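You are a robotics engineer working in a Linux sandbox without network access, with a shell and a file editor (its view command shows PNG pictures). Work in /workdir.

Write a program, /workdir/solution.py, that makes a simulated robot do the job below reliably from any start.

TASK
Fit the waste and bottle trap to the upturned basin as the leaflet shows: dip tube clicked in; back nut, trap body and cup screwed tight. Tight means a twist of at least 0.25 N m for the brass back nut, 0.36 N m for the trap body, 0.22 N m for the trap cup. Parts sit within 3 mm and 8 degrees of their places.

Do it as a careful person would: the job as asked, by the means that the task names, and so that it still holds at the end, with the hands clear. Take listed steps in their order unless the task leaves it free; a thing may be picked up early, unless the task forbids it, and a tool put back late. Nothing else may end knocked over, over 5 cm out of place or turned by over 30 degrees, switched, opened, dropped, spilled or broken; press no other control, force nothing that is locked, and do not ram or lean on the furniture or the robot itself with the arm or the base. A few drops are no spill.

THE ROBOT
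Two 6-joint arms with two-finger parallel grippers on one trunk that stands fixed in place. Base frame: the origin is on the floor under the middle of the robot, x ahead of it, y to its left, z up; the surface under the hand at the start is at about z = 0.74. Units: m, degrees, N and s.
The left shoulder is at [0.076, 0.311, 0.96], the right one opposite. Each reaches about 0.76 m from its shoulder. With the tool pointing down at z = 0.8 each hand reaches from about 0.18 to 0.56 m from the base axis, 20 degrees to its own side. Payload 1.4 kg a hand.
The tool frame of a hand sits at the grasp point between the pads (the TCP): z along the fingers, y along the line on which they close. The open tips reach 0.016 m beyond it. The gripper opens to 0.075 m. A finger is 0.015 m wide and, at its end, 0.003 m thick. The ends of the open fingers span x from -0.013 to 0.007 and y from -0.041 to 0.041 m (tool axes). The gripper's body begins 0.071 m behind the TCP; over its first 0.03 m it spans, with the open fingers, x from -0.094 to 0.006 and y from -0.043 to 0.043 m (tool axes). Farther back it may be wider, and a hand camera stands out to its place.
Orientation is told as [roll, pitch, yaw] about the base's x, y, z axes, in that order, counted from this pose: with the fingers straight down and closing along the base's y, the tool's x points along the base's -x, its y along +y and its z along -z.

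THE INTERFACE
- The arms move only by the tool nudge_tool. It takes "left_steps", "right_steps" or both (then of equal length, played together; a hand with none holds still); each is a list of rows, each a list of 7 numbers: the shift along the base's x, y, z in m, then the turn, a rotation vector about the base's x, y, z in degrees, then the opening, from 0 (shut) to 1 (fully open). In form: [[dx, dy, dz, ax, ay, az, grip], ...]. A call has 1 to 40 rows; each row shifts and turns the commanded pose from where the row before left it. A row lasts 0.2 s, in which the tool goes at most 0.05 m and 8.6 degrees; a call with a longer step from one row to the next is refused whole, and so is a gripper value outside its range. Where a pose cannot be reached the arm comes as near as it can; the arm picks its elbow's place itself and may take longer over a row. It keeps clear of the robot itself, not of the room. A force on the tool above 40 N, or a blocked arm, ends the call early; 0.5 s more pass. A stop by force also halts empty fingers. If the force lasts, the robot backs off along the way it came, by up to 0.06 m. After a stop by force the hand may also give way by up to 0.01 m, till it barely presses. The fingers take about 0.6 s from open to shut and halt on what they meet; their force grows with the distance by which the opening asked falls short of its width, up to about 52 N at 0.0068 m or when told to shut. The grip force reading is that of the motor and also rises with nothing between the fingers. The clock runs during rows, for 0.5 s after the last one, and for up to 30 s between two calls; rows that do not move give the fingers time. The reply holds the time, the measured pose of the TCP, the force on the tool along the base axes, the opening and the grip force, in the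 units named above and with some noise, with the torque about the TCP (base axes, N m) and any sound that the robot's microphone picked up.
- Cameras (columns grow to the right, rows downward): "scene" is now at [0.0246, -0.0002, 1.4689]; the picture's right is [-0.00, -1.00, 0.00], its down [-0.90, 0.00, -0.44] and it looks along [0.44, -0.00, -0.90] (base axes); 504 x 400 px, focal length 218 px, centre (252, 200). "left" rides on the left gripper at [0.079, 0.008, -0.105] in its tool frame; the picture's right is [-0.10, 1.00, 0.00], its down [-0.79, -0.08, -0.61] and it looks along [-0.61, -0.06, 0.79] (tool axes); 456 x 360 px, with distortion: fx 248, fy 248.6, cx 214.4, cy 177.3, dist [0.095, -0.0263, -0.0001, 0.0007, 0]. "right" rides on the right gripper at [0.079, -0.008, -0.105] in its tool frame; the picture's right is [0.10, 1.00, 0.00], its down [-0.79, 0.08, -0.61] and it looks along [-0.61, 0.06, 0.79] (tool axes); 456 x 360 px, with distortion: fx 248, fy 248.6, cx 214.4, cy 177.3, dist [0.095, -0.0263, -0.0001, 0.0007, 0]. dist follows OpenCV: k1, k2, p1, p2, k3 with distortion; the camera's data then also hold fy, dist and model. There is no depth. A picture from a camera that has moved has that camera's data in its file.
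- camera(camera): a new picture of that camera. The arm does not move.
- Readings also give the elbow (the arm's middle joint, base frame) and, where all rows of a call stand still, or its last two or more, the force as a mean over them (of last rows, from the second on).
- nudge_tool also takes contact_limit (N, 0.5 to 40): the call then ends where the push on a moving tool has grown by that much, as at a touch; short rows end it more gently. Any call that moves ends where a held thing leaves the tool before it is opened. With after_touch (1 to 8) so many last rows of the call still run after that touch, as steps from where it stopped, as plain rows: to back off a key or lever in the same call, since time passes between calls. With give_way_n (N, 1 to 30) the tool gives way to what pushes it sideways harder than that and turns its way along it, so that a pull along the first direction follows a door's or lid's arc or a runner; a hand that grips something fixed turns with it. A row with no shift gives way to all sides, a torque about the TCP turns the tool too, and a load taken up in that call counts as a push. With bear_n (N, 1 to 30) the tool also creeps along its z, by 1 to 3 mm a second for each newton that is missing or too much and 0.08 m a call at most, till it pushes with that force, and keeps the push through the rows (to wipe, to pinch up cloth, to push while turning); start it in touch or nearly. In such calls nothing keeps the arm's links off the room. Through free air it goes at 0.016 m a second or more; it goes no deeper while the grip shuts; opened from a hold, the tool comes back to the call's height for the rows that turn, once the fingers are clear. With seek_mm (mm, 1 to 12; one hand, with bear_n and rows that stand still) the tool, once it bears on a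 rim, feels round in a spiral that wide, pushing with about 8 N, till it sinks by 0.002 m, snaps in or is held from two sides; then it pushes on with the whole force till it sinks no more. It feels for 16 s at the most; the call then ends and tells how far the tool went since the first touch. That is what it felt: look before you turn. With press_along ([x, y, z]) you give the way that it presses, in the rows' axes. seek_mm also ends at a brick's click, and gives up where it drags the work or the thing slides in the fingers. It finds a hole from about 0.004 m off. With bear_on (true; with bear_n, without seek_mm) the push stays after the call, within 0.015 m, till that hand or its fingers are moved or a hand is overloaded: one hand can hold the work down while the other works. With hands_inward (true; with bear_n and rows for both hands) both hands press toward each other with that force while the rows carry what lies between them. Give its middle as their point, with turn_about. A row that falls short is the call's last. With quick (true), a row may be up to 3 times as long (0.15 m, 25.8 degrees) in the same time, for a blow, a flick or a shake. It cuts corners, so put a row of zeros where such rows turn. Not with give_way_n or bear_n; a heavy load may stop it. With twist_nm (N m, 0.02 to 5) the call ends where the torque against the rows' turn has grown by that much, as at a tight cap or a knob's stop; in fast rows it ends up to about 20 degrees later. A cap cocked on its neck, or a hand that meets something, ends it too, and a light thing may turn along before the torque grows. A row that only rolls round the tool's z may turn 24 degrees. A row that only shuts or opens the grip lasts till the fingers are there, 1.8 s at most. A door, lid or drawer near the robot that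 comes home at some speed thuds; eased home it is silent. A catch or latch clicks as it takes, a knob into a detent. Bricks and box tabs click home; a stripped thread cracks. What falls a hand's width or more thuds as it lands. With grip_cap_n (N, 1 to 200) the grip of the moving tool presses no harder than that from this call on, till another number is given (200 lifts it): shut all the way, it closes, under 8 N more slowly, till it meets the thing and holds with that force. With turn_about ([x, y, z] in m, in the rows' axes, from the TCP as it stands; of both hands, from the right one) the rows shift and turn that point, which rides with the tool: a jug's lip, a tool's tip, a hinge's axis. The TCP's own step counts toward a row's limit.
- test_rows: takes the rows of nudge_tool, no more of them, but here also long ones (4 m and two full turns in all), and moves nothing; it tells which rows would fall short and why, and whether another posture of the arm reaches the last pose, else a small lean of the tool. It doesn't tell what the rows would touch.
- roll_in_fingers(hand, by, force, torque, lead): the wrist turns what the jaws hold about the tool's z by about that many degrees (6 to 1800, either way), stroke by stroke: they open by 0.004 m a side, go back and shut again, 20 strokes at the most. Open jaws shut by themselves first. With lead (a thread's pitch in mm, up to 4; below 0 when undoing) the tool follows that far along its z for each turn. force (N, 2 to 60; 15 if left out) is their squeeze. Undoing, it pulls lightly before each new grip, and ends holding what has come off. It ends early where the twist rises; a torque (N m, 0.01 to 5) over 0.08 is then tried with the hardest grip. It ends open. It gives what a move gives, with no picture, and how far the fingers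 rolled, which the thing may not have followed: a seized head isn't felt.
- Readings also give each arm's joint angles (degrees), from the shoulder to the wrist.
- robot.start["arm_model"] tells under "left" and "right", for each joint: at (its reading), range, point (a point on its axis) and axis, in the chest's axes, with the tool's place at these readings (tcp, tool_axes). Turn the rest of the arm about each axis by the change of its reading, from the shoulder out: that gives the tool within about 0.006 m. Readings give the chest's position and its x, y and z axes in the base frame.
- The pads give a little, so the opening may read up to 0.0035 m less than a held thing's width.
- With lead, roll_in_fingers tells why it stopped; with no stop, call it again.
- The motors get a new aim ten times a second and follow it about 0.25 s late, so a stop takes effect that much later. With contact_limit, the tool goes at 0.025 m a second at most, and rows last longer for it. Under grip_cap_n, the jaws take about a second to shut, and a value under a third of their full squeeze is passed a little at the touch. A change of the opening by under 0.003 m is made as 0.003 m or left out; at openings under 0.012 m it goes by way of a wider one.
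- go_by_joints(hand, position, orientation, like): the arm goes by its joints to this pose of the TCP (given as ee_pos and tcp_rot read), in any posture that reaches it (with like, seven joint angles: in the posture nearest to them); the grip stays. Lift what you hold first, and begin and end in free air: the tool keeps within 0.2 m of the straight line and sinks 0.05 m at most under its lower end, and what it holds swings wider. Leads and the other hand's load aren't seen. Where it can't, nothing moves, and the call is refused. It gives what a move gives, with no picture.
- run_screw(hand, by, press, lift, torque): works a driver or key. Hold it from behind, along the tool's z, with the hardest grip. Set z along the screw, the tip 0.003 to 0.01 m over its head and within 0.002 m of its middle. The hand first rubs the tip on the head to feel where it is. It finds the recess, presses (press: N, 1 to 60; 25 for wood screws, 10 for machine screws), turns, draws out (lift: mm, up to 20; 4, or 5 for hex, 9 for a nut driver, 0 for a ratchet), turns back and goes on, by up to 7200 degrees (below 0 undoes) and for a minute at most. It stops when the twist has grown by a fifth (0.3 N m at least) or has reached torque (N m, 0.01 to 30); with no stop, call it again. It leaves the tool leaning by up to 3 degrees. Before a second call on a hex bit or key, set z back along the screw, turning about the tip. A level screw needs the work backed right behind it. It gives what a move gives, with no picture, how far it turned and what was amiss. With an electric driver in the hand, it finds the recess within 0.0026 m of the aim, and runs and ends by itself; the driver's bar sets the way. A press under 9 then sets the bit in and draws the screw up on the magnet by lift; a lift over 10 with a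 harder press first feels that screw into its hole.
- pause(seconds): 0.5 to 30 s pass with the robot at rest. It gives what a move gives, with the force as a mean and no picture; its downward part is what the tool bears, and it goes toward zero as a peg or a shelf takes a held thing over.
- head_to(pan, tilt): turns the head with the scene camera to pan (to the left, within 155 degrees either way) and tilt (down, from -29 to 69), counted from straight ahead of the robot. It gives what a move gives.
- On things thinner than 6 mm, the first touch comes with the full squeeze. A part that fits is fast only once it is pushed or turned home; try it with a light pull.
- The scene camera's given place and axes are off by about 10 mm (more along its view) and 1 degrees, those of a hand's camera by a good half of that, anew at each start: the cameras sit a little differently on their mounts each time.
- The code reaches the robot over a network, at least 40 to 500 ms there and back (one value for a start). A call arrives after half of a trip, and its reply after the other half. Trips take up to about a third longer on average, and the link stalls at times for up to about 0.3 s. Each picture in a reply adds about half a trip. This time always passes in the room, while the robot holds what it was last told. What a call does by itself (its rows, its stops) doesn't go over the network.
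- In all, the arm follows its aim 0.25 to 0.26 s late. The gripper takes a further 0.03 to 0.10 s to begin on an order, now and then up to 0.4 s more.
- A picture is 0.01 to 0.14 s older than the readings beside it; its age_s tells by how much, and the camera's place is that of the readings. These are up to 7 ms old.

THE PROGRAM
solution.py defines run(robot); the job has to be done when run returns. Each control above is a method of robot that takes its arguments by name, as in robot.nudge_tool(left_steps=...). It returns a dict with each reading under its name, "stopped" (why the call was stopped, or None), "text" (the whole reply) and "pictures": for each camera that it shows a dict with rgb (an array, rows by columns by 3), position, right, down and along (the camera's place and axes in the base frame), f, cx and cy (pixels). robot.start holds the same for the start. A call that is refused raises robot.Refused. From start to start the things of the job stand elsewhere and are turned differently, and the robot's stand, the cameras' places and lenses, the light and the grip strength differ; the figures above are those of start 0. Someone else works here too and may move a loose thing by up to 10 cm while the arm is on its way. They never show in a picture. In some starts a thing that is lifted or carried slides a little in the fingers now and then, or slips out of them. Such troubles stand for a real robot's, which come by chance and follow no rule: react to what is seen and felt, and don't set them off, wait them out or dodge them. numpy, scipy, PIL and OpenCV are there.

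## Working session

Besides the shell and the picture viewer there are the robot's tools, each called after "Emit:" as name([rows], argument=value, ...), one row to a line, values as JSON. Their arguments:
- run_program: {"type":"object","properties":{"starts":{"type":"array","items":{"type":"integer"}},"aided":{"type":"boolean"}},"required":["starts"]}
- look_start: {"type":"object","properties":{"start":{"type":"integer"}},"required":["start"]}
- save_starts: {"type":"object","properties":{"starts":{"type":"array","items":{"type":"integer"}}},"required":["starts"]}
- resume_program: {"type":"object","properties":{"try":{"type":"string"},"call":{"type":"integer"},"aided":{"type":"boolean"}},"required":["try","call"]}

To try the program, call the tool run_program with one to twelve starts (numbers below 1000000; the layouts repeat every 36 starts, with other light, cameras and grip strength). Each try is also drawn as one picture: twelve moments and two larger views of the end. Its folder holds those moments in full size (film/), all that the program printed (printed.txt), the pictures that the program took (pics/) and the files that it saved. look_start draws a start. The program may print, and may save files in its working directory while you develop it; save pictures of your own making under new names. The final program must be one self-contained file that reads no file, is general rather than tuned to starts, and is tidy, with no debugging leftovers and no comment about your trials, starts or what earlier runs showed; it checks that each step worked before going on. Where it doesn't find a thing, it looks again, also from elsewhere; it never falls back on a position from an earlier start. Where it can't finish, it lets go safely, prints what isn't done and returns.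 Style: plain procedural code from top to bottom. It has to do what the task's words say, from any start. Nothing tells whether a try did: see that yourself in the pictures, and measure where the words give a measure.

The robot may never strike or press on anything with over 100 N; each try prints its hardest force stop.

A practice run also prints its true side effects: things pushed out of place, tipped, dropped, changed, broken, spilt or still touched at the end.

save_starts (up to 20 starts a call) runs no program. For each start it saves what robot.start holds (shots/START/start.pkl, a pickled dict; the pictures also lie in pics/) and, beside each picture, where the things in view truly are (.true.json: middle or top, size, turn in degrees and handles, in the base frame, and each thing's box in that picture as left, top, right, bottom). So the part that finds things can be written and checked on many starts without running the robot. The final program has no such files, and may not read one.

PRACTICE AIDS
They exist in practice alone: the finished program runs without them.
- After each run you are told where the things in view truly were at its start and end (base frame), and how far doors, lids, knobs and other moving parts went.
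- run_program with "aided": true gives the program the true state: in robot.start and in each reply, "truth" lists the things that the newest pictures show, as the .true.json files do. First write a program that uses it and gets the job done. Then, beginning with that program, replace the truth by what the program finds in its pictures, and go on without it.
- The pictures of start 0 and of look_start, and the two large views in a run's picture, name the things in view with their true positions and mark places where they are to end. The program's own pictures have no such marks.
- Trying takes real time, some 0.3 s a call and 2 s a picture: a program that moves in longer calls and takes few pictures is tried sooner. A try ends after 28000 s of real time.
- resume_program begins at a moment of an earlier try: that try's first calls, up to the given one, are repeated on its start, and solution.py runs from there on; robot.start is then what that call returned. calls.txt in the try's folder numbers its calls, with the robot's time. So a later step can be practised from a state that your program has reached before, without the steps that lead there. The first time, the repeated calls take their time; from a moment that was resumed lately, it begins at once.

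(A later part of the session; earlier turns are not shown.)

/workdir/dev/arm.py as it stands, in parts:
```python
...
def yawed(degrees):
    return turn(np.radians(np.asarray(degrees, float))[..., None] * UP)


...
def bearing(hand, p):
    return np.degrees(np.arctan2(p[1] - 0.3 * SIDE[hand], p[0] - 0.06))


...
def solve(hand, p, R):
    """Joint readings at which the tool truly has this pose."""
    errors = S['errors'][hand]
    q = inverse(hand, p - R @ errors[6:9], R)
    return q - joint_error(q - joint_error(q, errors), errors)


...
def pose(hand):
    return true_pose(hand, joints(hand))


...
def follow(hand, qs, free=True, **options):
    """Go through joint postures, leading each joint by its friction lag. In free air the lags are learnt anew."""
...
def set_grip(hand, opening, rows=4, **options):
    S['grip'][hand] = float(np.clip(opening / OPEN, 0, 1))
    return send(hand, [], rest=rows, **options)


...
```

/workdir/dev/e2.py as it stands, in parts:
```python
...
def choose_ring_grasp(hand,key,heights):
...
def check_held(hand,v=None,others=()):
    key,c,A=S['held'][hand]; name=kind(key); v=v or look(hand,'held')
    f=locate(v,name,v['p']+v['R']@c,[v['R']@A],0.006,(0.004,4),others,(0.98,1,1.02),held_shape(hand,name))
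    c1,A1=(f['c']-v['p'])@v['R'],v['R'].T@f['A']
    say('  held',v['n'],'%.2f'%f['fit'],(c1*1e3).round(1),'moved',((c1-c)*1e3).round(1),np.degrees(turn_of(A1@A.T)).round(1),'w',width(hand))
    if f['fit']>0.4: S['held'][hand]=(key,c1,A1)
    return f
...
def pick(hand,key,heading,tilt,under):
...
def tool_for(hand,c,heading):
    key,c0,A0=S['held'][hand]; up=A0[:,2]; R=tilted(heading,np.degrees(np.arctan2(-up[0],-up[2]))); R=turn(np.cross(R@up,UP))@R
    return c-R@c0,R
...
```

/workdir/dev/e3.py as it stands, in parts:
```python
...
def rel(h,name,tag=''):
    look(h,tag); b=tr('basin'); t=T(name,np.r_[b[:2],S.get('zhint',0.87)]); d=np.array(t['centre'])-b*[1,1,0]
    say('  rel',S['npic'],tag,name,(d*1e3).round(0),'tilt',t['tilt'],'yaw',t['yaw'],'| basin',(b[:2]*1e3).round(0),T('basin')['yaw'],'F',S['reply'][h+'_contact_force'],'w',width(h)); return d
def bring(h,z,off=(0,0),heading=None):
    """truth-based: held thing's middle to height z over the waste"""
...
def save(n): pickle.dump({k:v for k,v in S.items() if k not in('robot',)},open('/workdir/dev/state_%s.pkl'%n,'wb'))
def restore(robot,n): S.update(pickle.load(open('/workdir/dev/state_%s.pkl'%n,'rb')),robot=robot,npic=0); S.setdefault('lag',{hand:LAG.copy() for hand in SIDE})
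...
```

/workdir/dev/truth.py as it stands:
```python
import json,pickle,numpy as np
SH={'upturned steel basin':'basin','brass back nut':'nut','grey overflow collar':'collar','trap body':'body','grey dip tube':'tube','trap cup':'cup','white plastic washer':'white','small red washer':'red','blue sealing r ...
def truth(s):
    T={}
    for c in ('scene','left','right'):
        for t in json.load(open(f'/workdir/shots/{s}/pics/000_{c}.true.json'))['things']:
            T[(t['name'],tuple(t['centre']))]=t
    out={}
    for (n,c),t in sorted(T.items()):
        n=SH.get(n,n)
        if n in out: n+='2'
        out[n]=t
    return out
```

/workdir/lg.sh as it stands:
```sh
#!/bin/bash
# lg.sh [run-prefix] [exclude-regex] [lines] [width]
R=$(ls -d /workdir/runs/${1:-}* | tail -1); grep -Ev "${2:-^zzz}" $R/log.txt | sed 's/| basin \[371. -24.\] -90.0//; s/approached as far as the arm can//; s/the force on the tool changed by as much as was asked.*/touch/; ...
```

```bash
cd /workdir; cat dev/plan.py dev/e2.py dev/e3.py
```

```text
from see import *

# ---------------------------------------------------------------- room for the hand

BLADE = [(16, -6, 7, 3), (12, -8, 7, 3), (8, -12, 7, 3.5), (0, -19, 7, 4.5), (-8, -24, 7, 5.5), (-16, -29, 7, 6.5),
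         (-30, -38, 8, 11), (-44, -50, 9, 15), (-58, -62, 10, 18)]
BALLS = [(x, y, z, 14) for x in (-80, -56, -32, -8) for y in (-32, -11, 11, 32) for z in (-85, -100)] + \
        [(-44, 0, -125, 45), (-44, 0, -166, 45), (30, 0, -112, 18), (58, 0, -118, 20), (86, 0, -114, 30)]


HULL = np.array([(0, 0, 0, 20), (71, 0, -120, 24), (-44, 0, -60, 68), (-44, 0, -166, 54), (-44, 30, -90, 34), (-44, -30, -90, 34)]) / 1000


def hand_points(opening):
    """Points on the fingers and balls that fill the gripper and its camera: x, y, z, radius."""
    blade = [(x, s * (opening * 500 + y), z, 0) for z, x0, x1, thick in BLADE
             for x in np.linspace(x0, x1, 4) for y in (0, thick) for s in (1, -1)]
    return np.array(blade + BALLS) / 1000


def in_room(points, p, R):
    return p[..., None, :] + np.einsum('...ij,nj->...ni', R, points[:, :3])


def gap_to_ground(X):
    """Distance from the table, the washer board and its rails."""
    gap = X[..., 2] - TABLE
    if 'board' in S:
        c, A = S['board']
        L = abs((X - c) @ A)
        for across, along, top in ((L[..., 1] - 0.092, L[..., 0] - 0.125, 0.006),
                                   (abs(abs(L[..., 1] - 0.046) - 0.011) - 0.0028, L[..., 0] - 0.125, 0.014)):
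            gap = np.minimum(gap, np.maximum(np.maximum(across, along), X[..., 2] - TABLE - top))
    return gap


def gap_to_things(X, skip=()):
    gap = np.full(X.shape[:-1], 0.05)
    low, high = X.reshape(-1, 3).min(0), X.reshape(-1, 3).max(0)
    for key, (c, A) in S['things'].items():
        size = 0.19 if key == 'basin' else 0.13
        if key not in skip and (c > low - size).all() and (c < high + size).all():
            gap = np.minimum(gap, distance(SHAPE[kind(key)], c, A, X))
    return gap


def clear_of_trunk(hand, q):
    """Whether the hand stays off the plate that carries the arms, and off its own arm's foot."""
    X = in_room(HULL, *forward(hand, q))
    plate = np.stack([X[..., 0] - 0.166, abs(X[..., 1]) - 0.432, abs(X[..., 2] - 0.84) - 0.0185], -1)
    foot = np.hypot(X[..., 0] - 0.06, X[..., 1] - 0.3 * SIDE[hand]) - 0.065
    gap = np.minimum(np.linalg.norm(plate.clip(0), axis=-1), foot) - HULL[:, 3]
    return (gap.min(-1) > 0.009) & (-SIDE[hand] * q[..., 0] < np.radians(75))


def ease(hand, p, R):
    """Degrees of joint travel in hand at a pose; below zero where it cannot be taken."""
    q = solve(hand, p, R)
    return np.where(clear_of_trunk(hand, q), margin(q), np.minimum(margin(q), -1))


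def load_points(hand):
    """The hand, with balls that fill what it holds."""
    points = hand_points(width(hand))
    if hand in S['held']:
        key, c, A = S['held'][hand]
        balls = [np.r_[c + A @ (s['origin'] + s['axes'] @ [r * np.cos(a), r * np.sin(a), z]), 0.002]
                 for s in SHAPE[kind(key)] for r in [s['P'][:, 0].max()] for a in np.arange(8) * np.pi / 4
                 for z in np.linspace(s['P'][:, 1].min(), s['P'][:, 1].max(), 3)]
        points = np.vstack([points, balls])
    return points


def room(hand, qs, points):
    X = in_room(points, *true_pose(hand, qs))
    gap = (np.minimum(gap_to_things(X), gap_to_ground(X).clip(None, 0.05)) - points[:, 3])
    return np.where(gap + points[:, 3] > 0.049, 0.05, gap).min(-1)


def travel(hand, q1):
    """Swing to a posture, over everything that stands in the way."""
    if hand != S.get('busy'):
        if S.get('busy'):
            rest = S.pop('busy')
            S['busy'] = rest
            travel(rest, np.radians([65 * SIDE[rest], -10, 100, 80, 90, 0]))
        S['busy'] = hand
    q0, points, best = joints(hand), load_points(hand), (-np.inf, None)
    for lift in (0, 6, 12, 20, 30, 42, 56):
        up = np.radians([0, -lift, 0, 0, 0, 0])
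        a, b = np.maximum(q0 + up, np.minimum(q0, -0.6)), np.maximum(q1 + up, np.minimum(q1, -0.6))
        corners = [q0, np.r_[q0[0], a[1], q0[2:]], np.r_[q1[0], b[1], q1[2:]], q1]
        legs = [np.linspace(u, v, int(np.degrees(abs(v - u).max()) / 2) + 2) for u, v in zip(corners, corners[1:])]
        qs = np.vstack(legs)
        gaps = room(hand, qs, points)
        way = np.degrees(np.r_[0, np.cumsum(abs(np.diff(qs, axis=0)).max(1))])
        need = np.minimum(0.03, np.minimum(gaps[0] + way * 0.001, gaps[-1] + (way[-1] - way) * 0.001) - 0.002)
        score = min((gaps - need).min(), 0) - 0.002 * (~clear_of_trunk(hand, qs)).sum() - lift * 1e-6
        if score > best[0]:
            best = score, np.vstack([np.vstack([leg[3::3], leg[-1:]]) for leg in legs if abs(leg[0] - leg[-1]).max() > 1e-4] or [q1])
        if score > -1e-4:
            break
    if best[0] < -0.003: say('   travel score', round(best[0], 4))
    return follow(hand, best[1])


def move_to(hand, p, R):
    return travel(hand, solve(hand, p, R))
from plan import *
from truth import truth
import os
def things_from_truth(noise=0.0):
    s=int(os.getcwd().split('start')[-1])%36; T0=truth(s); th=S['things']
    for t in S['reply']['truth']:
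        n=SH.get(t['name'])
        if n and n!='rubber': T0[n]=t
    rub=sorted([T0[k]['centre'] for k in('rubber','rubber2') if k in T0],key=lambda c:c[1])
    for k,c in zip(('first rubber','second rubber'),rub): th[k]=(np.r_[c[:2],0.754],np.eye(3))
    for n,t in T0.items():
        c=np.array(t['centre']); A=yawed(t['yaw'])
        if n in('white','red','blue','nut','cup'): th[n]=(np.r_[c[:2],LEVEL[n]],A)
        if n=='collar': th[n]=(np.r_[c[:2],TABLE]-A[:,0]*0.0115,A)
        if n=='basin': th['basin']=th['waste']=(np.r_[c[:2],0.872],np.eye(3))
    A=yawed(T0['white']['yaw']); S['board']=(np.r_[th['white'][0][:2],TABLE]+A[:,1]*0.046,A)
    S['busy']='right'
    return T0
# kind: width across the jaws, height of the pinch, opening that holds it (soft rings) or grip force
GRIP=dict(rubber=(0.059,0.003,0.048),white=(0.059,0.0015,15),red=(0.04,0.0015,0.032),blue=(0.06,0.002,0.049),
  collar=(0.058,0.012,20),nut=(0.053,0.0075,20),cup=(0.06,0.028,20),body=(0.05,0.065,30),tube=(0.032,0.068,20))
def tip_depth(tilt):
    t=np.radians(tilt); return 0.0165*np.cos(t)+0.0068*abs(np.sin(t))
def pinch_pose(point,heading,tilt,under):
    """Tool pose that has the point between the blades, with the tips that far under it."""
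    R=tilted(heading,tilt); t=np.radians(tilt); x=0.0055*np.sin(t)
    z=(tip_depth(tilt)-under-x*np.sin(t))/np.cos(t)
    return point-R[...,0]*x[...,None]-R[...,2]*z[...,None],R
def choose_ring_grasp(hand,key,heights):
    c,A=S['things'][key]; name=kind(key); w=S['things']['waste'][0]
    H,Tl,U=[g.ravel() for g in np.meshgrid(np.arange(-180,180,5.),np.arange(-10,51,5.),[0.0065,0.0035,0.0005])]
    p,R=pinch_pose(c+UP*GRIP[name][1],H,Tl,U+GRIP[name][1])
    e=np.minimum(ease(hand,p,R),ease(hand,p+UP*0.05,R)); ok=e>2; H,Tl,U,p,R,e=[v[ok] for v in(H,Tl,U,p,R,e)]
    there=np.min([ease(hand,*pinch_pose(w+UP*z,bearing(hand,w)+0*Tl,Tl,U)) for z in heights],0)
    ground,near=[],[]
    for o in (min(OPEN,GRIP[name][0]+0.016),GRIP[name][0]-0.005,GRIP[name][2]-0.001 if GRIP[name][2]<1 else GRIP[name][0]-0.003):
        pts=hand_points(o); X=in_room(pts,p,R)
        flat=X.copy(); flat[...,2]-=0.001; side=[gap_to_ground(flat+d)-pts[:,3] for d in np.array([[.002,0,0],[-.002,0,0],[0,.002,0],[0,-.002,0]])]
        ground.append(np.min(side,(0,2))); near.append((gap_to_things(X,[key])-pts[:,3]*0.9).min(1))
    ground=np.min(ground,0); near=np.min(near,0)
    cost=abs(Tl-12)*0.1+(12-e).clip(0)*0.5+(10-there).clip(0)*1.0+(0.0065-U)*900+(-ground).clip(0)*5000+(0.005-near).clip(0)*3000+abs(wrap(H-bearing(hand,c)))*0.01
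    k=cost.argmin(); say('  grasp',key,hand,'head',H[k],'tilt',Tl[k],'under',U[k],'ease %.0f %.0f ground %.4f near %.3f cost %.1f'%(e[k],there[k],ground[k],near[k],cost[k]))
    return H[k],Tl[k],U[k]+GRIP[name][1]
def sight(hand,key,span=0.025):
    c,A=S['things'][key]; name=kind(key); v=look(hand,key); f=locate(v,name,c,[A]+([A@yawed(30)] if name=='nut' else []),span)
    if f['fit']>0.55:
        c1=record(v,key,LEVEL[name],f); p,R=true_pose(hand,v['q']); M=R@v['R'].T
        c=p+M@(f['c']-v['p']); x=(M@f['A'])[:,0]; S['things'][key]=(c,yawed(np.degrees(np.arctan2(x[1],x[0]))))
    say('  sight',v['n'],key,'%.2f'%f['fit'],((f['c']-c)*1e3).round(1),np.degrees(f['A'][:2,2]).round(1),(c*1e3).round(1))
    return f
def survey(hand,key):
    for a,t,z in ((0,10,0.08),(50,30,0.06),(-50,30,0.06),(0,40,0.05)):
        c=S['things'][key][0]+UP*z
        for dt in (0,10,-10,20,-20,30):
            R=tilted(bearing(hand,c)+a,min(t+dt,48))
            if ease(hand,c,R)>4: move_to(hand,c,R); sight(hand,key); break
def squeeze(hand,name):
    hold=GRIP[name][2]
    if hold<1: set_grip(hand,hold,7,grip_cap_n=15)
    else:
        set_grip(hand,GRIP[name][0]+0.004,2,grip_cap_n=200); set_grip(hand,0,7,grip_cap_n=hold)
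def held_shape(hand,name):
    if GRIP[name][2]>1: return SHAPE[name]
    k=min(1,(width(hand)+0.0005)/GRIP[name][0]); return [solid(**dict(PROF[name][0],oval=(1+0.35*(1-k),k)))]
def check_held(hand,v=None,others=()):
    key,c,A=S['held'][hand]; name=kind(key); v=v or look(hand,'held')
    f=locate(v,name,v['p']+v['R']@c,[v['R']@A],0.006,(0.004,4),others,(0.98,1,1.02),held_shape(hand,name))
    c1,A1=(f['c']-v['p'])@v['R'],v['R'].T@f['A']
    say('  held',v['n'],'%.2f'%f['fit'],(c1*1e3).round(1),'moved',((c1-c)*1e3).round(1),np.degrees(turn_of(A1@A.T)).round(1),'w',width(hand))
    if f['fit']>0.4: S['held'][hand]=(key,c1,A1)
    return f
def descend(hand,p,R,above=0.01):
    go(hand,p+UP*above,R,step=0.006)
    if np.hypot(*(pose(hand)[0]-p)[:2])>0.001: go(hand,p+UP*above*0.7,R)
    go(hand,p,R,step=0.004,free=False)
def pick(hand,key,heading,tilt,under):
    name=kind(key); at=lambda:pinch_pose(S['things'][key][0]+UP*GRIP[name][1],heading,np.float64(tilt),under)
    p,R=at(); S['grip'][hand]=min(1,(GRIP[name][0]+0.016)/OPEN); move_to(hand,p+UP*0.05,R); sight(hand,key)
    p,R=at(); go(hand,p+UP*0.024,R); sight(hand,key)
    p,R=at(); descend(hand,p,R); p1,R1=pose(hand); say('  at',((p1-p)*1e3).round(1),S['reply'][hand+'_contact_force'])
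    squeeze(hand,name); c,A=S['things'].pop(key)
    if name not in('collar','nut','body'): A=yawed(heading)
    c=(c-p1)@R1; c[1]=0; S['held'][hand]=(key,c,R1.T@A)
    go(hand,p+UP*0.04,R,step=0.008); return check_held(hand)
def tool_for(hand,c,heading):
    key,c0,A0=S['held'][hand]; up=A0[:,2]; R=tilted(heading,np.degrees(np.arctan2(-up[0],-up[2]))); R=turn(np.cross(R@up,UP))@R
    return c-R@c0,R
def see_waste(hand,tag='waste'):
    v=look(hand,tag); c=S['things']['waste'][0]; f=locate(v,'waste',c,[np.eye(3)],0.02,(0.02,0.3))
    c=on_level(v,project(v,f['c']),0.872); say('  waste',v['n'],'%.2f'%f['fit'],(f['c']*1e3).round(1),(c*1e3).round(1))
    S['things']['waste']=S['things']['basin']=(c,np.eye(3)); return v,f
from e2 import *
GRIP['rubber']=(0.059,0.003,0.0445)
def tr(name,near=None):
    t=T(name,near); return None if t is None else np.array(t['centre'])
def rel(h,name,tag=''):
    look(h,tag); b=tr('basin'); t=T(name,np.r_[b[:2],S.get('zhint',0.87)]); d=np.array(t['centre'])-b*[1,1,0]
    say('  rel',S['npic'],tag,name,(d*1e3).round(0),'tilt',t['tilt'],'yaw',t['yaw'],'| basin',(b[:2]*1e3).round(0),T('basin')['yaw'],'F',S['reply'][h+'_contact_force'],'w',width(h)); return d
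def bring(h,z,off=(0,0),heading=None):
    """truth-based: held thing's middle to height z over the waste"""
    key=S['held'][h][0]; name=kind(key); w=S['things']['waste'][0]; hd=bearing(h,w) if heading is None else heading; S['zhint']=z
    p,R=tool_for(h,np.r_[w[:2],z+0.015],hd); move_to(h,p,R); check_held(h); p,R=tool_for(h,np.r_[w[:2],z+0.015],hd); go(h,p,R)
    for k in range(4):
        look(h); b=tr('basin'); d=tr(name,np.r_[b[:2],z])-np.r_[b[:2]+off,z]
        if np.hypot(*d[:2])<0.0006 and k: break
        go(h,pose(h)[0]-d*[1,1,0]-UP*0.001,R)
    p=pose(h)[0]; go(h,p-UP*d[2],R,step=0.004,free=False); return p-UP*d[2],R
# kind: width across the jaws, height of the pinch, hold; TIP: heights of the fingertips over the part's foot
GRIP.update(collar=(0.058,0.012,15),nut=(0.053,0.0075,20),cup=(0.06,0.028,15))
TIP=dict(collar=0.005,nut=0.0035,cup=0.018,body=0.0595,tube=0.058)
def choose_grasp(hand,key,heights):
    c,A=S['things'][key]; name=kind(key); w=S['things']['waste'][0]; yaw=np.degrees(np.arctan2(A[1,0],A[0,0]))
    H,Tl=[g.ravel() for g in np.meshgrid(yaw+30+np.arange(-180,180,60. if name=='nut' else 5.),np.arange(-10,51,5.))]; U=0*H+GRIP[name][1]-TIP[name]
    p,R=pinch_pose(c+UP*GRIP[name][1],H,Tl,U)
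    e=np.minimum(ease(hand,p,R),ease(hand,p+UP*0.05,R)); ok=e>2; H,Tl,U,p,R,e=[v[ok] for v in(H,Tl,U,p,R,e)]
    there=np.min([ease(hand,*pinch_pose(w+UP*z,bearing(hand,w)+0*Tl,Tl,U)) for z in heights],0)
    pts=hand_points(min(OPEN,GRIP[name][0]+0.016)); X=in_room(pts,p,R)
    near=(gap_to_things(X)-pts[:,3]*0.9).min(1); ground=(gap_to_ground(X)-pts[:,3]).min(1)
    cost=abs(Tl-12)*0.1+(12-e).clip(0)*0.5+(10-there).clip(0)*1.0+(-ground).clip(0)*5000+(0.005-near).clip(0)*3000+abs(wrap(H-bearing(hand,c)))*0.01
    k=cost.argmin(); say('  grasp',key,hand,'head %.0f'%H[k],'tilt',Tl[k],'ease %.0f %.0f ground %.4f near %.3f cost %.1f'%(e[k],there[k],ground[k],near[k],cost[k]))
    return H[k],Tl[k],U[k]
def comb(h,p,R,z):
    """p: tool place with the fingers over the waste; push down until the tips are at z"""
    go(h,np.r_[p[:2],0.895],R); set_grip(h,0.0505); t=np.degrees(np.arccos(-R[2,2]))
    ok=go(h,np.r_[p[:2],z+tip_depth(t)],R,step=0.006,free=False,contact_limit=8); return ok
def onto(h,key,off,z,top=0.888):
    name=kind(key); g=(choose_ring_grasp if name in('white','rubber','red','blue') else choose_grasp)(h,key,(top-0.872+0.02,z-0.872)); pick(h,key,*g)
    p,R=bring(h,top,off); rel(h,name,'there'); S['zhint']=z
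    go(h,p+UP*(z-top),R,step=0.005,free=False,contact_limit=8); rel(h,name,'down'); return p,R
def let_go(h,p,R):
    name=kind(S['held'].pop(h)[0]); set_grip(h,OPEN,grip_cap_n=200); go(h,p+UP*0.02,R); rel(h,name,'away')
def save(n): pickle.dump({k:v for k,v in S.items() if k not in('robot',)},open('/workdir/dev/state_%s.pkl'%n,'wb'))
def restore(robot,n): S.update(pickle.load(open('/workdir/dev/state_%s.pkl'%n,'rb')),robot=robot,npic=0); S.setdefault('lag',{hand:LAG.copy() for hand in SIDE})
def arc(h,axis,p,R,deg,dz=0,step=8,**o):
    n=int(abs(deg)/step)+1; u=np.arange(1,n+1)/n; Y=yawed(u*deg); ps=axis+Y@(p-axis)+u[:,None]*dz*UP; Rs=Y@R
    ok=follow(h,solve(h,ps,Rs),**o); return ps[-1],Rs[-1],ok
def rep(h,name,tag):
    look(h,tag); b=T('basin'); t=T(name); r=S['reply']; p,R=pose(h)
    say(tag,S['npic'],name,((np.array(t['centre'])-np.array(b['centre'])*[1,1,0])*1e3).round(0).astype(int),'t',t['tilt'],'yaw',t['yaw'],'hd %.0f z %.1f'%(np.degrees(np.arctan2(-R[0,1],R[1,1])),p[2]*1e3),'B',b['centre'][:2],b['yaw'],'F',r[h+'_contact_force'],'Tz',r[h+'_wrist_torque'][2],'w',r[h+'_grip_width'])
LEVEL.update(body=TABLE,tube=TABLE); GRIP.update(body=(0.052,0.065,30),tube=(0.032,0.066,20),red=(0.04,0.0015,0.029),blue=(0.06,0.002,0.038))
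def lying(name,yaw):
    z=yawed(yaw)[:,0]; x=np.cross(UP,z); return turn(z*np.radians(-12.5*(name=='body')))@np.c_[x,np.cross(z,x),z]
def sight_lying(h,key):
    c,A=S['things'][key]; v=look(h,key); f=locate(v,key,c,[A],0.02); z=f['A'][:,2]
    A=lying(key,np.degrees(np.arctan2(z[1],z[0]))); m=f['c']+z*0.035; S['things'][key]=(np.r_[m[:2],c[2]]-A[:,2]*0.035,A); say('  lying',v['n'],'%.2f'%f['fit'],(f['c']*1e3).round(1),z.round(3))
EDGE=np.array([(x,0,z) for z in np.arange(16,-17,-2.) for x in(7,np.interp(-z,[-16,-12,-8,0,8,16],[-6,-8,-12,-19,-24,-29]))])/1000
def lying_pose(key,flip,tau,depth,limit):
    """tool leaning tau toward the part's foot; blade reaches down to `limit` along the axis"""
    c,A=S['things'][key]; a=A[:,2]; yaw=np.degrees(np.arctan2(a[1],a[0])); R=tilted(yaw if flip else yaw+180,-tau if flip else tau)
    E=EDGE@R.T; dz=-depth-E[:,2].min(); near=E[:,2]+dz<0.014
    return c+UP*dz+a*(limit-(E[near]@a).min()),R
def stand_up(h,key,spot,flip=0,tau=40):
    d,lim=(0.008,0.0595) if key=='body' else (0.008,0.052)
    p,R=lying_pose(key,flip,tau,d,lim); S['grip'][h]=min(1,(GRIP[key][0]+0.02)/OPEN); say('ease',ease(h,p,R)); move_to(h,p+UP*0.06,R); sight_lying(h,key)
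    p,R=lying_pose(key,flip,tau,d,lim); go(h,p+UP*0.04,R); sight_lying(h,key); p,R=lying_pose(key,flip,tau,d,lim); descend(h,p,R,0.03)
    p1,R1=pose(h); squeeze(h,key); c,A=S['things'].pop(key); c=(c-p1)@R1; c[1]=0; S['held'][h]=(key,c,R1.T@A); say('w',width(h),((p1-p)*1e3).round(1))
    go(h,p+UP*0.07,R,step=0.008); check_held(h)
    b=bearing(h,spot); H=np.arange(-180,180,10.)+b; e=[min(ease(h,*tool_for(h,spot+UP*z,k)) for z in(0,0.06)) for k in H]; H=H[np.argmax(e)]; say('place',H-b,max(e))
    move_to(h,*tool_for(h,spot+UP*0.06,H)); check_held(h); p,R=tool_for(h,spot,H); go(h,p+UP*0.01,R); go(h,p-UP*0.002,R,step=0.003,free=False,contact_limit=5); rep(h,key,'down')
    key,c,A=S['held'].pop(h); p,R=pose(h); x=(R@A)[:,0]; S['things'][key]=(np.r_[(p+R@c)[:2],TABLE],yawed(np.degrees(np.arctan2(x[1],x[0]))))
    set_grip(h,OPEN,grip_cap_n=200); go(h,p+UP*0.05,R); rep(h,key,'stood')
def around(h,z,heading,tilt=15,off=(0,0)):
    """truth-free pose with tips at z around the waste"""
    return pinch_pose(np.r_[S['axis']+off,z+0.004],heading,np.float64(tilt),0.004)
def screw(h,name,base,strokes=14,limit=0.3):
    key,c,A=S['held'][h]; p,R=pose(h); axis=p+R@c; p=p-UP*0.002; half=GRIP[name][0]
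    dz=pose(h)[0][2]-T(name)['centre'][2]
    p,R,ok=arc(h,axis,p,R,-60,free=False); rep(h,name,'first')
    for k in range(strokes):
        set_grip(h,OPEN,grip_cap_n=200); p[2]=T(name)['centre'][2]+dz
        p,R,ok=arc(h,axis,p,R,120); settle(h,p,R); squeeze(h,name)
        p1,R1,ok=arc(h,axis,p,R,-120,-0.001,3.2,free=False,twist_nm=limit); rep(h,name,'turned')
        if not ok: break
        p,R=p1,R1
    set_grip(h,0,5,grip_cap_n=50); p,R=pose(h); out=[]
    for j in range(5):
        p,R,ok=arc(h,axis,p,R,-3,free=False); look(h); out.append('%.2f/%d/%d'%(S['reply'][h+'_wrist_torque'][2],T(name)['yaw'],T('basin')['yaw']))
    say(*out); return p,R
```

Emit:
run_program(starts=[7], aided=true)

```text
start 7: the program ran to its end; ended at 350 s after 130 calls; force stops 0; side effects: none; picture: runs/039_start7/film.png
truly, at the start (base frame, m): upturned steel basin middle [0.438, -0.062, 0.806], turned 1.0 degrees; thick rubber washer middle [0.349, 0.32, 0.757], turned -97.0 degrees; grey overflow collar middle [0.404, -0.545, 0.75], turned -115.0 degrees; thick rubber washer middle [0.327, 0.142, 0.757], turned -97.0 degrees; white plastic washer middle [0.338, 0.231, 0.755], turned -97.0 degrees; small red washer middle [0.423, 0.17, 0.755], turned -97.0 degrees; blue sealing ring middle [0.436, 0.269, 0.756], turned -97.0 degrees; brass back nut middle [0.588, -0.265, 0.745], turned -30.0 degrees; trap body middle [0.527, -0.482, 0.766], turned 70.0 degrees; grey dip tube middle [0.451, -0.281, 0.756], turned -55.0 degrees; trap cup middle [0.507, -0.376, 0.764], turned -61.0 degrees; washer board middle [0.384, 0.225, 0.747], turned -97.0 degrees; thread tape spool middle [0.4, 0.72, 0.748], turned -90.0 degrees
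truly, at the end (base frame, m): upturned steel basin middle [0.438, -0.062, 0.806], turned 1.0 degrees; thick rubber washer middle [0.349, 0.32, 0.757], turned -97.0 degrees; grey overflow collar middle [0.404, -0.545, 0.75], turned -115.0 degrees; thick rubber washer middle [0.327, 0.142, 0.757], turned -97.0 degrees; white plastic washer middle [0.338, 0.231, 0.755], turned -97.0 degrees; small red washer middle [0.423, 0.17, 0.755], turned -97.0 degrees; blue sealing ring middle [0.436, 0.269, 0.756], turned -97.0 degrees; brass back nut middle [0.588, -0.265, 0.745], turned -30.0 degrees; trap body middle [0.527, -0.482, 0.766], turned 70.0 degrees; grey dip tube middle [0.451, -0.281, 0.756], turned -55.0 degrees; trap cup middle [0.507, -0.376, 0.764], turned -61.0 degrees; washer board middle [0.384, 0.225, 0.747], turned -97.0 degrees; blue taped plastic pipe middle [0.418, -0.665, 0.792], turned -90.0 degrees; red taped copper pipe middle [0.418, -0.715, 0.792], turned -90.0 degrees; thread tape spool middle [0.4, 0.72, 0.748], turned -90.0 degrees; long copper pipe middle [0.482, -0.665, 0.804], turned -90.0 degrees
```

```bash
cd /workdir; ./lg.sh 039; cat dev/b1.py | head -40; cat dev/b3.py | head -30; cat dev/show.py; cat dev/truth.py; cat dev/b6.py | head -20; cat dev/a16.py | head -12
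```

```text
(1, 5, 3) [0.72 0.65 1.01] over [-0.1 -0.2  0.2  0.2 -0.2  0.2] [-0.1 -0.7  1.6  0.9 -0.3  0.3] [ 0.3  0.2  0.7  0.4 -0.1  0.4]
(1, 1, 3) [1.55 0.68 1.54] over [-0.1  0.   0.4  0.4 -0.2  0.3] [-0.2 -0.5  1.1  0.6 -0.3  0.2] [ 0.4 -0.   1.2  0.3 -0.   0.5]
(2, 2, 3) [1.1  1.14 1.34] over [-0.1  0.1  0.7  0.5 -0.1  0.3] [-0.1 -0.7  1.4  0.7 -0.2  0.3] [ 0.3  0.5  0.5  0.4 -0.1  0.6]
(2, 6, 3) [0.7  0.93 1.  ] over [-0.1  0.   0.5  0.4 -0.1  0.3] [-0.2 -0.9  1.4  0.7 -0.3  0.3] [ 0.3 -0.1  0.9  0.2 -0.1  0.4]
(4, 3, 3) [1.19 0.99 1.05] over [-0.1  0.   0.4  0.3 -0.1  0.3] [-0.1 -0.7  1.3  0.6 -0.2  0.3] [ 0.3 -0.3  0.8 -0.1 -0.1  0.4]
(4, 10, 3) [0.69 0.66 0.52] over [-0.2  0.3  0.9  0.4 -0.1  0.2] [-0.1 -1.   1.7  0.9 -0.3  0.2] [ 0.4 -0.2  0.9  0.3  0.   0.6]
(2, 2, 1) [0.9  1.11 1.21] over [-0.1  0.7  1.6  0.7 -0.2  0.3] [-0.  -1.   1.7  0.6 -0.2  0.2] [ 0.4 -0.2  1.1  0.3  0.   0.6]
130 349.9 s nudge_tool
import sys; sys.path.insert(0,'dev')
from a16 import *
def bore_points(v,c,r=0.0115):
    grey=cv2.GaussianBlur(v['rgb'].mean(2),(0,0),0.7)
    a=np.arange(48)*np.pi/24; ring=np.c_[np.cos(a),np.sin(a),0*a]
    px=project(v,c+r*ring); mid=px.mean(0); best=None
    g=np.arange(-30,31,1.); G=np.stack(np.meshgrid(g,g),-1).reshape(-1,2); L=np.log(grey+8)
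    for k in(0.9,1,1.1):
        d=(px-mid)*k; n=unit(np.c_[np.roll(d,-1,0)[:,1]-np.roll(d,1,0)[:,1],np.roll(d,1,0)[:,0]-np.roll(d,-1,0)[:,0]]); n*=np.sign((n*d).sum(1))[:,None]
        s=(sample(L,mid+G[:,None]+d+1.5*n)-sample(L,mid+G[:,None]+d-1.5*n)).clip(None,1).mean(1); i=s.argmax()
        if best is None or s[i]>best[0]: best=s[i],mid+G[i]+d,n
    s,px,n=best; t=np.arange(-3.5,3.6,0.1); prof=sample(grey.astype(np.float32),px[:,None]+t[:,None]*n[:,None],cv2.INTER_CUBIC)
    gr=cv2.GaussianBlur(np.gradient(prof,axis=1),(0,0),2.5,sigmaY=0.01); k=gr.argmax(1)
    return px+t[k][:,None]*n,s
if __name__=='__main__':
    obs=[]
    for n in range(5,40):
        try:v,d=getv('020_start9',n)
        except: continue
        if d['tag'] not in('ww','waste'): continue
        px,s=bore_points(v,np.array([.433,.089,.872])); 
        def res(c,r=0.0115): return np.linalg.norm(on_level(v,px,c[2])[:,:2]-c[:2],axis=1)*1e3-r*1e3
        f=least_squares(res,[.433,.089,.872],loss='soft_l1',f_scale=0.1,x_scale=0.001)
        print(n,'%.2f'%s,(f.x*1e3).round(1),'rms %.2f'%f.fun.std(),'dist %.0f'%(np.linalg.norm(f.x-v['eye'])*1e3),unit(f.x-v['eye']).round(2),(on_level(v,project(v,f.x),0.872)*1e3).round(1)[:2])
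        obs.append((v['eye'],f.x))
    E=np.array([o[0] for o in obs]);X=np.array([o[1] for o in obs])
    f=least_squares(lambda u:(E+(X-E)*u[3]-u[:3]).ravel()*1e3,[.433,.089,.872,1]);print(f.x,f.fun.reshape(-1,3).round(1).tolist())
from b1 import *
def crossing(v,px,frac=0.5):
    grey=v['rgb'].mean(2); d=px-px.mean(0); el=cv2.fitEllipse(px.astype(np.float32)); a=np.arange(48)*np.pi/24; t=np.radians(el[2]); M=np.array([[np.cos(t),np.sin(t)],[-np.sin(t),np.cos(t)]])
    px=el[0]+np.c_[np.cos(a)*el[1][0],np.sin(a)*el[1][1]]/2@M; n=unit(np.c_[np.cos(a)/el[1][0],np.sin(a)/el[1][1]]@M)
    t=np.arange(-3.5,3.6,0.1); prof=sample(grey,px[:,None]+t[:,None]*n[:,None],cv2.INTER_CUBIC)
    lo=prof[:,5:15].mean(1); hi=np.percentile(prof[:,50:58].mean(1),35); lev=lo+frac*(hi-lo)
    k=((prof>lev[:,None])&(t>-2.4)).argmax(1); i=np.arange(48); u=(lev-prof[i,k-1])/(prof[i,k]-prof[i,k-1]+1e-6)
    return px+(t[k-1]+0.1*u.clip(0,1))[:,None]*n
if __name__=='__main__':
  for frac in(0.4,0.5):
    obs=[]
    for n in (5,13,14,15,16,18,19,29,30,31,32,34,35):
        v,d=getv('020_start9',n); px,s=bore_points(v,np.array([.433,.089,.872])); px=crossing(v,px,frac)
        def res(u):
            X=on_level(v,px,u[2]); w=unit(X-u[:3]); return np.linalg.norm(project(v,u[:3]+0.012*w)-px,axis=1)*np.sign(np.linalg.norm(X-u[:3],axis=1)-0.012)
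        f=least_squares(res,[.433,.089,.872],loss='soft_l1',f_scale=0.1,x_scale=0.001)
        if frac==0.5: print(n,'%.2f'%s,(f.x*1e3).round(1),'rms %.2f'%f.fun.std(),unit(f.x-v['eye']).round(2),(on_level(v,project(v,f.x),0.872)*1e3).round(1)[:2])
        obs.append((v['eye'],f.x))
    E=np.array([o[0] for o in obs]);X=np.array([o[1] for o in obs])
    f=least_squares(lambda u:(E+(X-E)*u[3]-u[:3]).ravel()*1e3,[.433,.089,.872,1]);print(f.x,f.fun.reshape(-1,3).std(0))
# show.py run cols scale half n1 n2 ... : pictures with fits (upright); half=0 -> whole picture
import sys,pickle,cv2,numpy as np,os,glob
run=sorted(glob.glob('/workdir/runs/'+sys.argv[1]+'*'))[-1];cols=int(sys.argv[2]);sc=float(sys.argv[3]);hw=int(sys.argv[4]);F=[]
if os.path.exists(run+'/fits.pkl'):
    with open(run+'/fits.pkl','rb') as f:
        while True:
            try:F.append(pickle.load(f))
            except EOFError:break
ims=[]
for a in sys.argv[5:]:
    raw=a.endswith('r');n=int(a.rstrip('r'));d=pickle.load(open(run+'/v%03d.pkl'%n,'rb'))
    im=cv2.resize(d['pic']['rgb'][:,:,::-1],None,fx=sc,fy=sc,interpolation=cv2.INTER_CUBIC);im=(255*(im/255.)**0.8).astype(np.uint8);mid=np.array([214,160.]);txt='%d %s'%(n,d['tag'])
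    for k,name,c,A,fit,px,w in F:
        if k==n and len(px):
            mid=px.mean(0);txt+=' %s %.2f'%(name,fit)
            for p,u in zip(px,w):
                if abs(p).max()<2000 and not raw: cv2.circle(im,tuple(np.round(((p+0.5)*sc-0.5)*8).astype(int)),7 if sc>1.6 else 4,(0,255,0) if u>0.25 else (0,0,255),-1,cv2.LINE_AA,3)
    if hw:
        x=int(np.clip(mid[0],0,455)*sc);y=int(np.clip(mid[1],0,359)*sc);h=int(hw*sc);im=cv2.copyMakeBorder(im,h,h,h,h,0)[y:y+2*h,x:x+2*h]
    if d['hand']!='scene': im=im[::-1,::-1].copy()
    cv2.putText(im,txt,(3,14),0,0.45,(0,255,255),1);ims.append(im)
ims=[cv2.resize(i,ims[0].shape[1::-1]) for i in ims]
while len(ims)%cols: ims.append(ims[0]*0)
cv2.imwrite('/workdir/dev/z.png',np.vstack([np.hstack(ims[i:i+cols]) for i in range(0,len(ims),cols)]))
import json,pickle,numpy as np
SH={'upturned steel basin':'basin','brass back nut':'nut','grey overflow collar':'collar','trap body':'body','grey dip tube':'tube','trap cup':'cup','white plastic washer':'white','small red washer':'red','blue sealing ring':'blue','thick rubber washer':'rubber','washer board':'board'}
def truth(s):
    T={}
    for c in ('scene','left','right'):
        for t in json.load(open(f'/workdir/shots/{s}/pics/000_{c}.true.json'))['things']:
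            T[(t['name'],tuple(t['centre']))]=t
    out={}
    for (n,c),t in sorted(T.items()):
        n=SH.get(n,n)
        if n in out: n+='2'
        out[n]=t
    return out
import sys; sys.path.insert(0,'dev')
import e3; from e3 import *
def load(s):
    S.update(errors={h:np.zeros(12) for h in SIDE},things={},held={},reply={'truth':[]}); g=os.getcwd; os.getcwd=lambda:'start%d'%s; T0=things_from_truth(); os.getcwd=g; return T0
if __name__=='__main__':
  for s in range(36):
    load(s); out=[]
    for key,hs in(('collar',(0.02,-0.05)),('nut',(0.02,-0.03)),('cup',(0.13,0.07))):
        c=[(999,'-',0)]
        for h in SIDE:
            L=[]; e3.say=lambda*a:L.append(a)
            try: choose_grasp(h,key,hs); c.append((float(L[0][-1].split()[-1]),h[0],L[0][5]))
            except ValueError: pass
        out.append('%s%d:%.0f'%(min(c)[1],min(c)[2],min(c)[0]))
    print(s,*out,end=' | ')
import sys; sys.path.insert(0,'dev')
from see import *; from a8 import soft
def getv(run,n):
    d=pickle.load(open(f'runs/{run}/v%03d.pkl'%n,'rb'));return mount_view(make_view(d['pic']),d['mount'],d['p'],d['R'],d['width']),d
if __name__=='__main__':
  for run,n in(('018_start9',12),('018_start9',14),('015_start0',14)):
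    v,d=getv(run,n);R=d['R'];A=np.c_[np.cross(R[:,1],UP),R[:,1],UP];A=Rotation.from_matrix(A).as_matrix();res=[]
    for sy in np.arange(.74,.95,.02):
      for sx in (1,1.04,1.08,1.12,1.16,1.2):
        sh=[solid(**dict(PROF['rubber'][0],oval=(sx,sy)))];c=d['p']+R@[0,0,.012]
        s,c,A1=search(v,sh,c,[A],0.008,(0.97,1,1.03),-v['warm'])[0];f=refine(v,sh,c,A,(0.01,1))
        res.append((round(soft(f),2),sx,round(sy,2),((f['c']-d['p'])@R*1e3).round(1)))
```

View /workdir/start0/pics/000_scene.png

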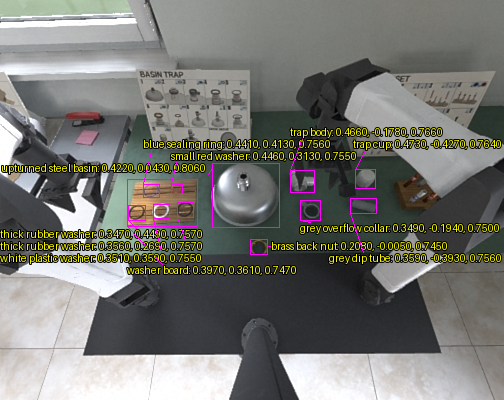

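```bash
cd /workdir
for r in 034 035 036; do echo $r; ./lg.sh $r 'zzz' 22 170; done; ls runs/036*/ | head -5; ls -la dev/state_blue.pkl
```

```text
034
  grasp blue left head -55.0 tilt 25.0 under 0.0065 ease 57 18 ground 0.0001 near 0.010 cost 1.8
  sight 1 blue 0.72 [-0.7  0.1 -0. ] [ 1.6 -0.4] [436.2 271.5 754.3]
  sight 2 blue 0.73 [-0.   0.   0.4] [ 0.  -0.5] [437.  271.7 755.3]
  at [-0.2  0.6  1.7] [1.4, 0.2, 1.7]
  held 3 0.08 [ 1.1 -6.9  7.9] moved [-2.2 -6.9 -4.9] [ 1.3 -0.7  0.7] w 0.0454
  held 4 0.04 [ 6.3  4.1 17.9] moved [3.  4.1 5.1] [-1.   1.4 -0.4] w 0.0454
   !! t1336 left hand out of reach, : row 5 (row 5: the arm would meet the robot's body; short by 0.006 m and 0.0 degrees)
   !! t1338 left hand out of reach, : row 1 (row 1: the arm would meet the robot's body; short by 0.019 m and 1.0 degrees)
   !! t1339 left hand out of reach, : row 1 (row 1: the arm would meet the robot's body; short by 0.02 m and 1.0 degrees)
   !! t1340 left hand out of reach, : row 1 (row 1: the arm would meet the robot's body; short by 0.004 m and 1.0 degrees)
  rel 9 there blue [ 64. 353. 756.] tilt 0 yaw -86.0 | basin [365. -81.] -76.0 F [0.3, -0.8, 1.1] w 0.0454
   !! t1342 left hand out of reach, : row 1 (row 1: the arm would meet the robot's body; short by 0.003 m and 1.0 degrees)
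  rel 10 down blue [ 64. 353. 756.] tilt 0 yaw -86.0 | basin [365. -81.] -76.0 F [-0.5, 5.1, 0.9] w 0.0454
   !! t1343 left hand out of reach, : row 1 (row 1: the arm would meet the robot's body; short by 0.004 m and 1.0 degrees)
  rel 11 down blue [ 64. 353. 756.] tilt 0 yaw -86.0 | basin [365. -81.] -76.0 F [-0.5, 4.9, 1.2] w 0.0454
   !! t1345 left hand out of reach, : row 1 (row 1: the arm would meet the robot's body; short by 0.005 m and 1.0 degrees)
  rel 12 down blue [ 64. 353. 756.] tilt 0 yaw -86.0 | basin [365. -81.] -76.0 F [-0.4, 4.5, 1.0] w 0.0454
   !! t1346 left hand out of reach, : row 1 (row 1: the arm would meet the robot's body; short by 0.005 m and 1.0 degrees)
  rel 13 down blue [ 64. 353. 756.] tilt 0 yaw -86.0 | basin [365. -81.] -76.0 F [-0.8, 4.2, 0.6] w 0.0454
   !! t1348 left hand out of reach, : row 1 (row 1: the arm would meet the robot's body; short by 0.005 m and 1.0 degrees)
  rel 14 down blue [ 64. 353. 756.] tilt 0 yaw -86.0 | basin [365. -81.] -76.0 F [-1.0, 4.3, 0.2] w 0.0454
   !! t1350 the right upper arm leant on something, up to 6 N
672 1353.7 s camera
035
  grasp blue left head -55.0 tilt 25.0 under 0.0065 ease 57 18 ground 0.0001 near 0.010 cost 1.8
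  sight 1 blue 0.75 [0.1 0.  0.2] [ 0.  -0.3] [435.5 271.9 754.8]
  sight 2 blue 0.79 [-0.7  0.1 -0.1] [ 1.2 -0.2] [436.9 271.  754.2]
RES 7 0.046 0.5 [(756, 0), (756, 0), (756, 0), (756, 0)]
  sight 8 blue 0.70 [-0.5  0.4  0.2] [ 0.6 -1.7] [447.3 276.1 755.4]
   !! t1358 stopped in row 7 (left hand): the held thing left the tool; the commanded pose is now the measured one
RES 13 0.038 7.5 [(777, 1), (778, 1), (779, 1), (780, 1)]
  sight 14 blue 0.80 [-0.6  0.  -0. ] [ 0.8 -0.3] [442.4 273.5 754.1]
   !! t1401 stopped in row 6 (left hand): the held thing left the tool; the commanded pose is now the measured one
RES 19 0.03 12.7 [(774, 1), (774, 1), (774, 1), (774, 1)]
   !! t1422 stopped in row 4 (left hand): the force on the tool passed its limit at 40 N (the readings are from after the stop); the commanded pose is now the measured on
  sight 20 blue 0.78 [-0.6  0.1 -0.1] [ 0.9 -0.2] [443.6 274.7 753.9]
RES 25 0.022 12.8 [(773, 1), (774, 1), (775, 2), (776, 2)]
   !! t1460 stopped in row 4 (left hand): the force on the tool passed its limit at 40 N (the readings are from after the stop); the commanded pose is now the measured on
706 1462.3 s nudge_tool
036
  grasp blue left head -75.0 tilt 25.0 under 0.0065 ease 46 18 ground 0.0006 near 0.010 cost 2.0
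  sight 1 blue 0.81 [-0.7  0.3  0.1] [ 1.2 -0.7] [436.4 271.  754.6]
  sight 2 blue 0.78 [ 0.3 -0.   0.5] [-0.2 -0.5] [437.  271.5 755. ]
  at [1.1 0.9 1.1] [1.3, 0.7, 2.9]
  held 3 0.58 [ 2.   0.8 14.7] moved [-1.1  0.8  2.5] [ 0.1  3.4 -1. ] w 0.0364
  held 4 0.56 [ 1.5  0.4 16.3] moved [-0.5 -0.4  1.6] [1.3 1.  1.1] w 0.0364
  rel 9 there blue [  0.  -3. 972.] tilt 5 yaw -63.0 | basin [365. -81.] -76.0 F [5.2, -7.1, 2.8] w 0.0364
  rel 10 down blue [ -1.  -2. 949.] tilt 2 yaw -64.0 | basin [365. -81.] -76.0 F [5.9, -7.6, 2.6] w 0.058
  rel 11 down blue [  0.  -3. 939.] tilt 3 yaw -64.0 | basin [365. -81.] -76.0 F [4.6, -7.2, 2.3] w 0.0587
  rel 12 down blue [ -1.  -2. 932.] tilt 2 yaw -64.0 | basin [365. -81.] -76.0 F [6.0, -7.0, 1.6] w 0.0587
  rel 13 down blue [ -1.  -2. 931.] tilt 3 yaw -64.0 | basin [365. -81.] -76.0 F [5.8, -6.5, 3.1] w 0.0587
  rel 14 down blue [  0.  -2. 929.] tilt 7 yaw -63.0 | basin [365. -81.] -76.0 F [1.7, -2.9, 9.5] w 0.0587
  rel 15 away blue [  0.  -1. 927.] tilt 15 yaw -62.0 | basin [365. -81.] -76.0 F [-5.1, 4.6, -3.3] w 0.0749
671 1357.1 s camera
calls.txt
film
film.png
fits.pkl
log.txt
-rw-r--r-- 1 agent agent 15502 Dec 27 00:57 dev/state_blue.pkl
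```

```bash
cd /workdir; cat >> dev/e3.py <<'E'
def twirl(h,axis,z0,z1,h0,h1,rows=12,free=False,**o):
    """held thing's foot along the axis from z0 to z1 while the heading goes h0 -> h1"""
    ps,Rs=zip(*[tool_for(h,np.r_[axis[:2],z],k) for z,k in zip(np.linspace(z0,z1,rows+1),np.linspace(h0,h1,rows+1))])
    qs=solve(h,np.array(ps),np.array(Rs)); return follow(h,np.vstack([qs[:1],qs[:1],qs]),free=free,**o)
def held_at(h):
    key,c,A=S['held'][h]; p,R=pose(h); return p+R@c
E
cat > solution.py <<'E'
import sys; sys.path.insert(0,'/workdir/dev')
from e3 import *
def run(robot):
    restore(robot,'tube'); h='left'; key='blue'
    g=choose_ring_grasp(h,key,(0.1,0.047)); pick(h,key,*g)
    p,R=bring(h,0.972); hd=bearing(h,S['things']['waste'][0]); ax=held_at(h)
    twirl(h,ax,ax[2],0.943,hd,hd-15,free=True); set_grip(h,0,5,grip_cap_n=45); check_held(h); S['zhint']=0.93
    E=[]
    for k in range(4):
        twirl(h,ax,0.95,0.938,hd+20,hd,free=True); d=rel(h,'blue','air'); E.append(held_at(h)-d); say(((held_at(h)-ax)*1e3).round(1))
    E=np.mean(E,0); ax=E[:2]; dz=E[2]; say('axis',E); S['axis']=ax; S['dz']=dz; save('blue')
    Y=yawed(hd)[:2,:2]
    for off in ((0,0),(1,0),(-1,0),(0,1),(0,-1),(2,0),(-2,0),(0,2),(0,-2),(3,0),(0,3)):
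        a=ax+Y@off/1000
        twirl(h,a,0.945+dz,0.921+dz,hd+20,hd-20,16); say(off,'end',((held_at(h)-np.r_[ax,dz])*1e3@yawed(hd)).round(1)); rel(h,'blue','')
        twirl(h,ax,0.921+dz,0.945+dz,hd-20,hd+20,8)
E
```

```text
(no output)
```

Emit:
resume_program(try="033_start35", call=635, aided=true)

```text
start 35: the program ran to its end; ended at 1474 s after 67 calls; force stops 0; side effects: trap ring is still touched; picture: runs/040_start35/film.png
truly, at the start (base frame, m): upturned steel basin middle [0.364, -0.079, 0.806], turned -177.0 degrees; thick rubber washer middle [0.33, 0.306, 0.757], turned -86.0 degrees; grey overflow collar middle [0.258, -0.29, 0.75], turned 87.0 degrees; thick rubber washer middle [0.343, 0.127, 0.757], turned -86.0 degrees; white plastic washer middle [0.336, 0.216, 0.755], turned -86.0 degrees; small red washer middle [0.432, 0.173, 0.755], turned -86.0 degrees; blue sealing ring middle [0.424, 0.273, 0.756], turned -86.0 degrees; brass back nut middle [0.276, -0.501, 0.745], turned -49.0 degrees; trap body middle [0.306, -0.385, 0.766], turned 179.0 degrees; grey dip tube middle [0.429, -0.564, 0.756], turned -142.0 degrees; trap cup middle [0.456, -0.352, 0.764], turned -154.0 degrees; washer board middle [0.382, 0.22, 0.747], turned -86.0 degrees
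truly, at the end (base frame, m): upturned steel basin middle [0.365, -0.081, 0.806], turned -76.0 degrees; grey overflow collar middle [0.354, -0.077, 0.826], turned 163.0 degrees; blue sealing ring middle [0.366, -0.074, 0.944], turned -44.0 degrees; brass back nut middle [0.365, -0.081, 0.85], turned 83.0 degrees; trap body middle [0.353, -0.089, 0.895], turned -146.0 degrees; grey dip tube middle [0.365, -0.081, 0.916], turned 147.0 degrees; trap cup middle [0.456, -0.352, 0.764], turned -154.0 degrees; washer board middle [0.384, 0.219, 0.747], turned -86.0 degrees; blue taped plastic pipe middle [0.368, -0.665, 0.792], turned -90.0 degrees; trap leaflet middle [0.683, 0.125, 0.873], turned -88.0 degrees; red taped copper pipe middle [0.368, -0.715, 0.792], turned -90.0 degrees; long copper pipe middle [0.432, -0.665, 0.804], turned -90.0 degrees; long plastic pipe middle [0.432, -0.715, 0.804], turned -90.0 degrees; grey blanking plug middle [0.368, -0.765, 0.769], turned -90.0 degrees
```

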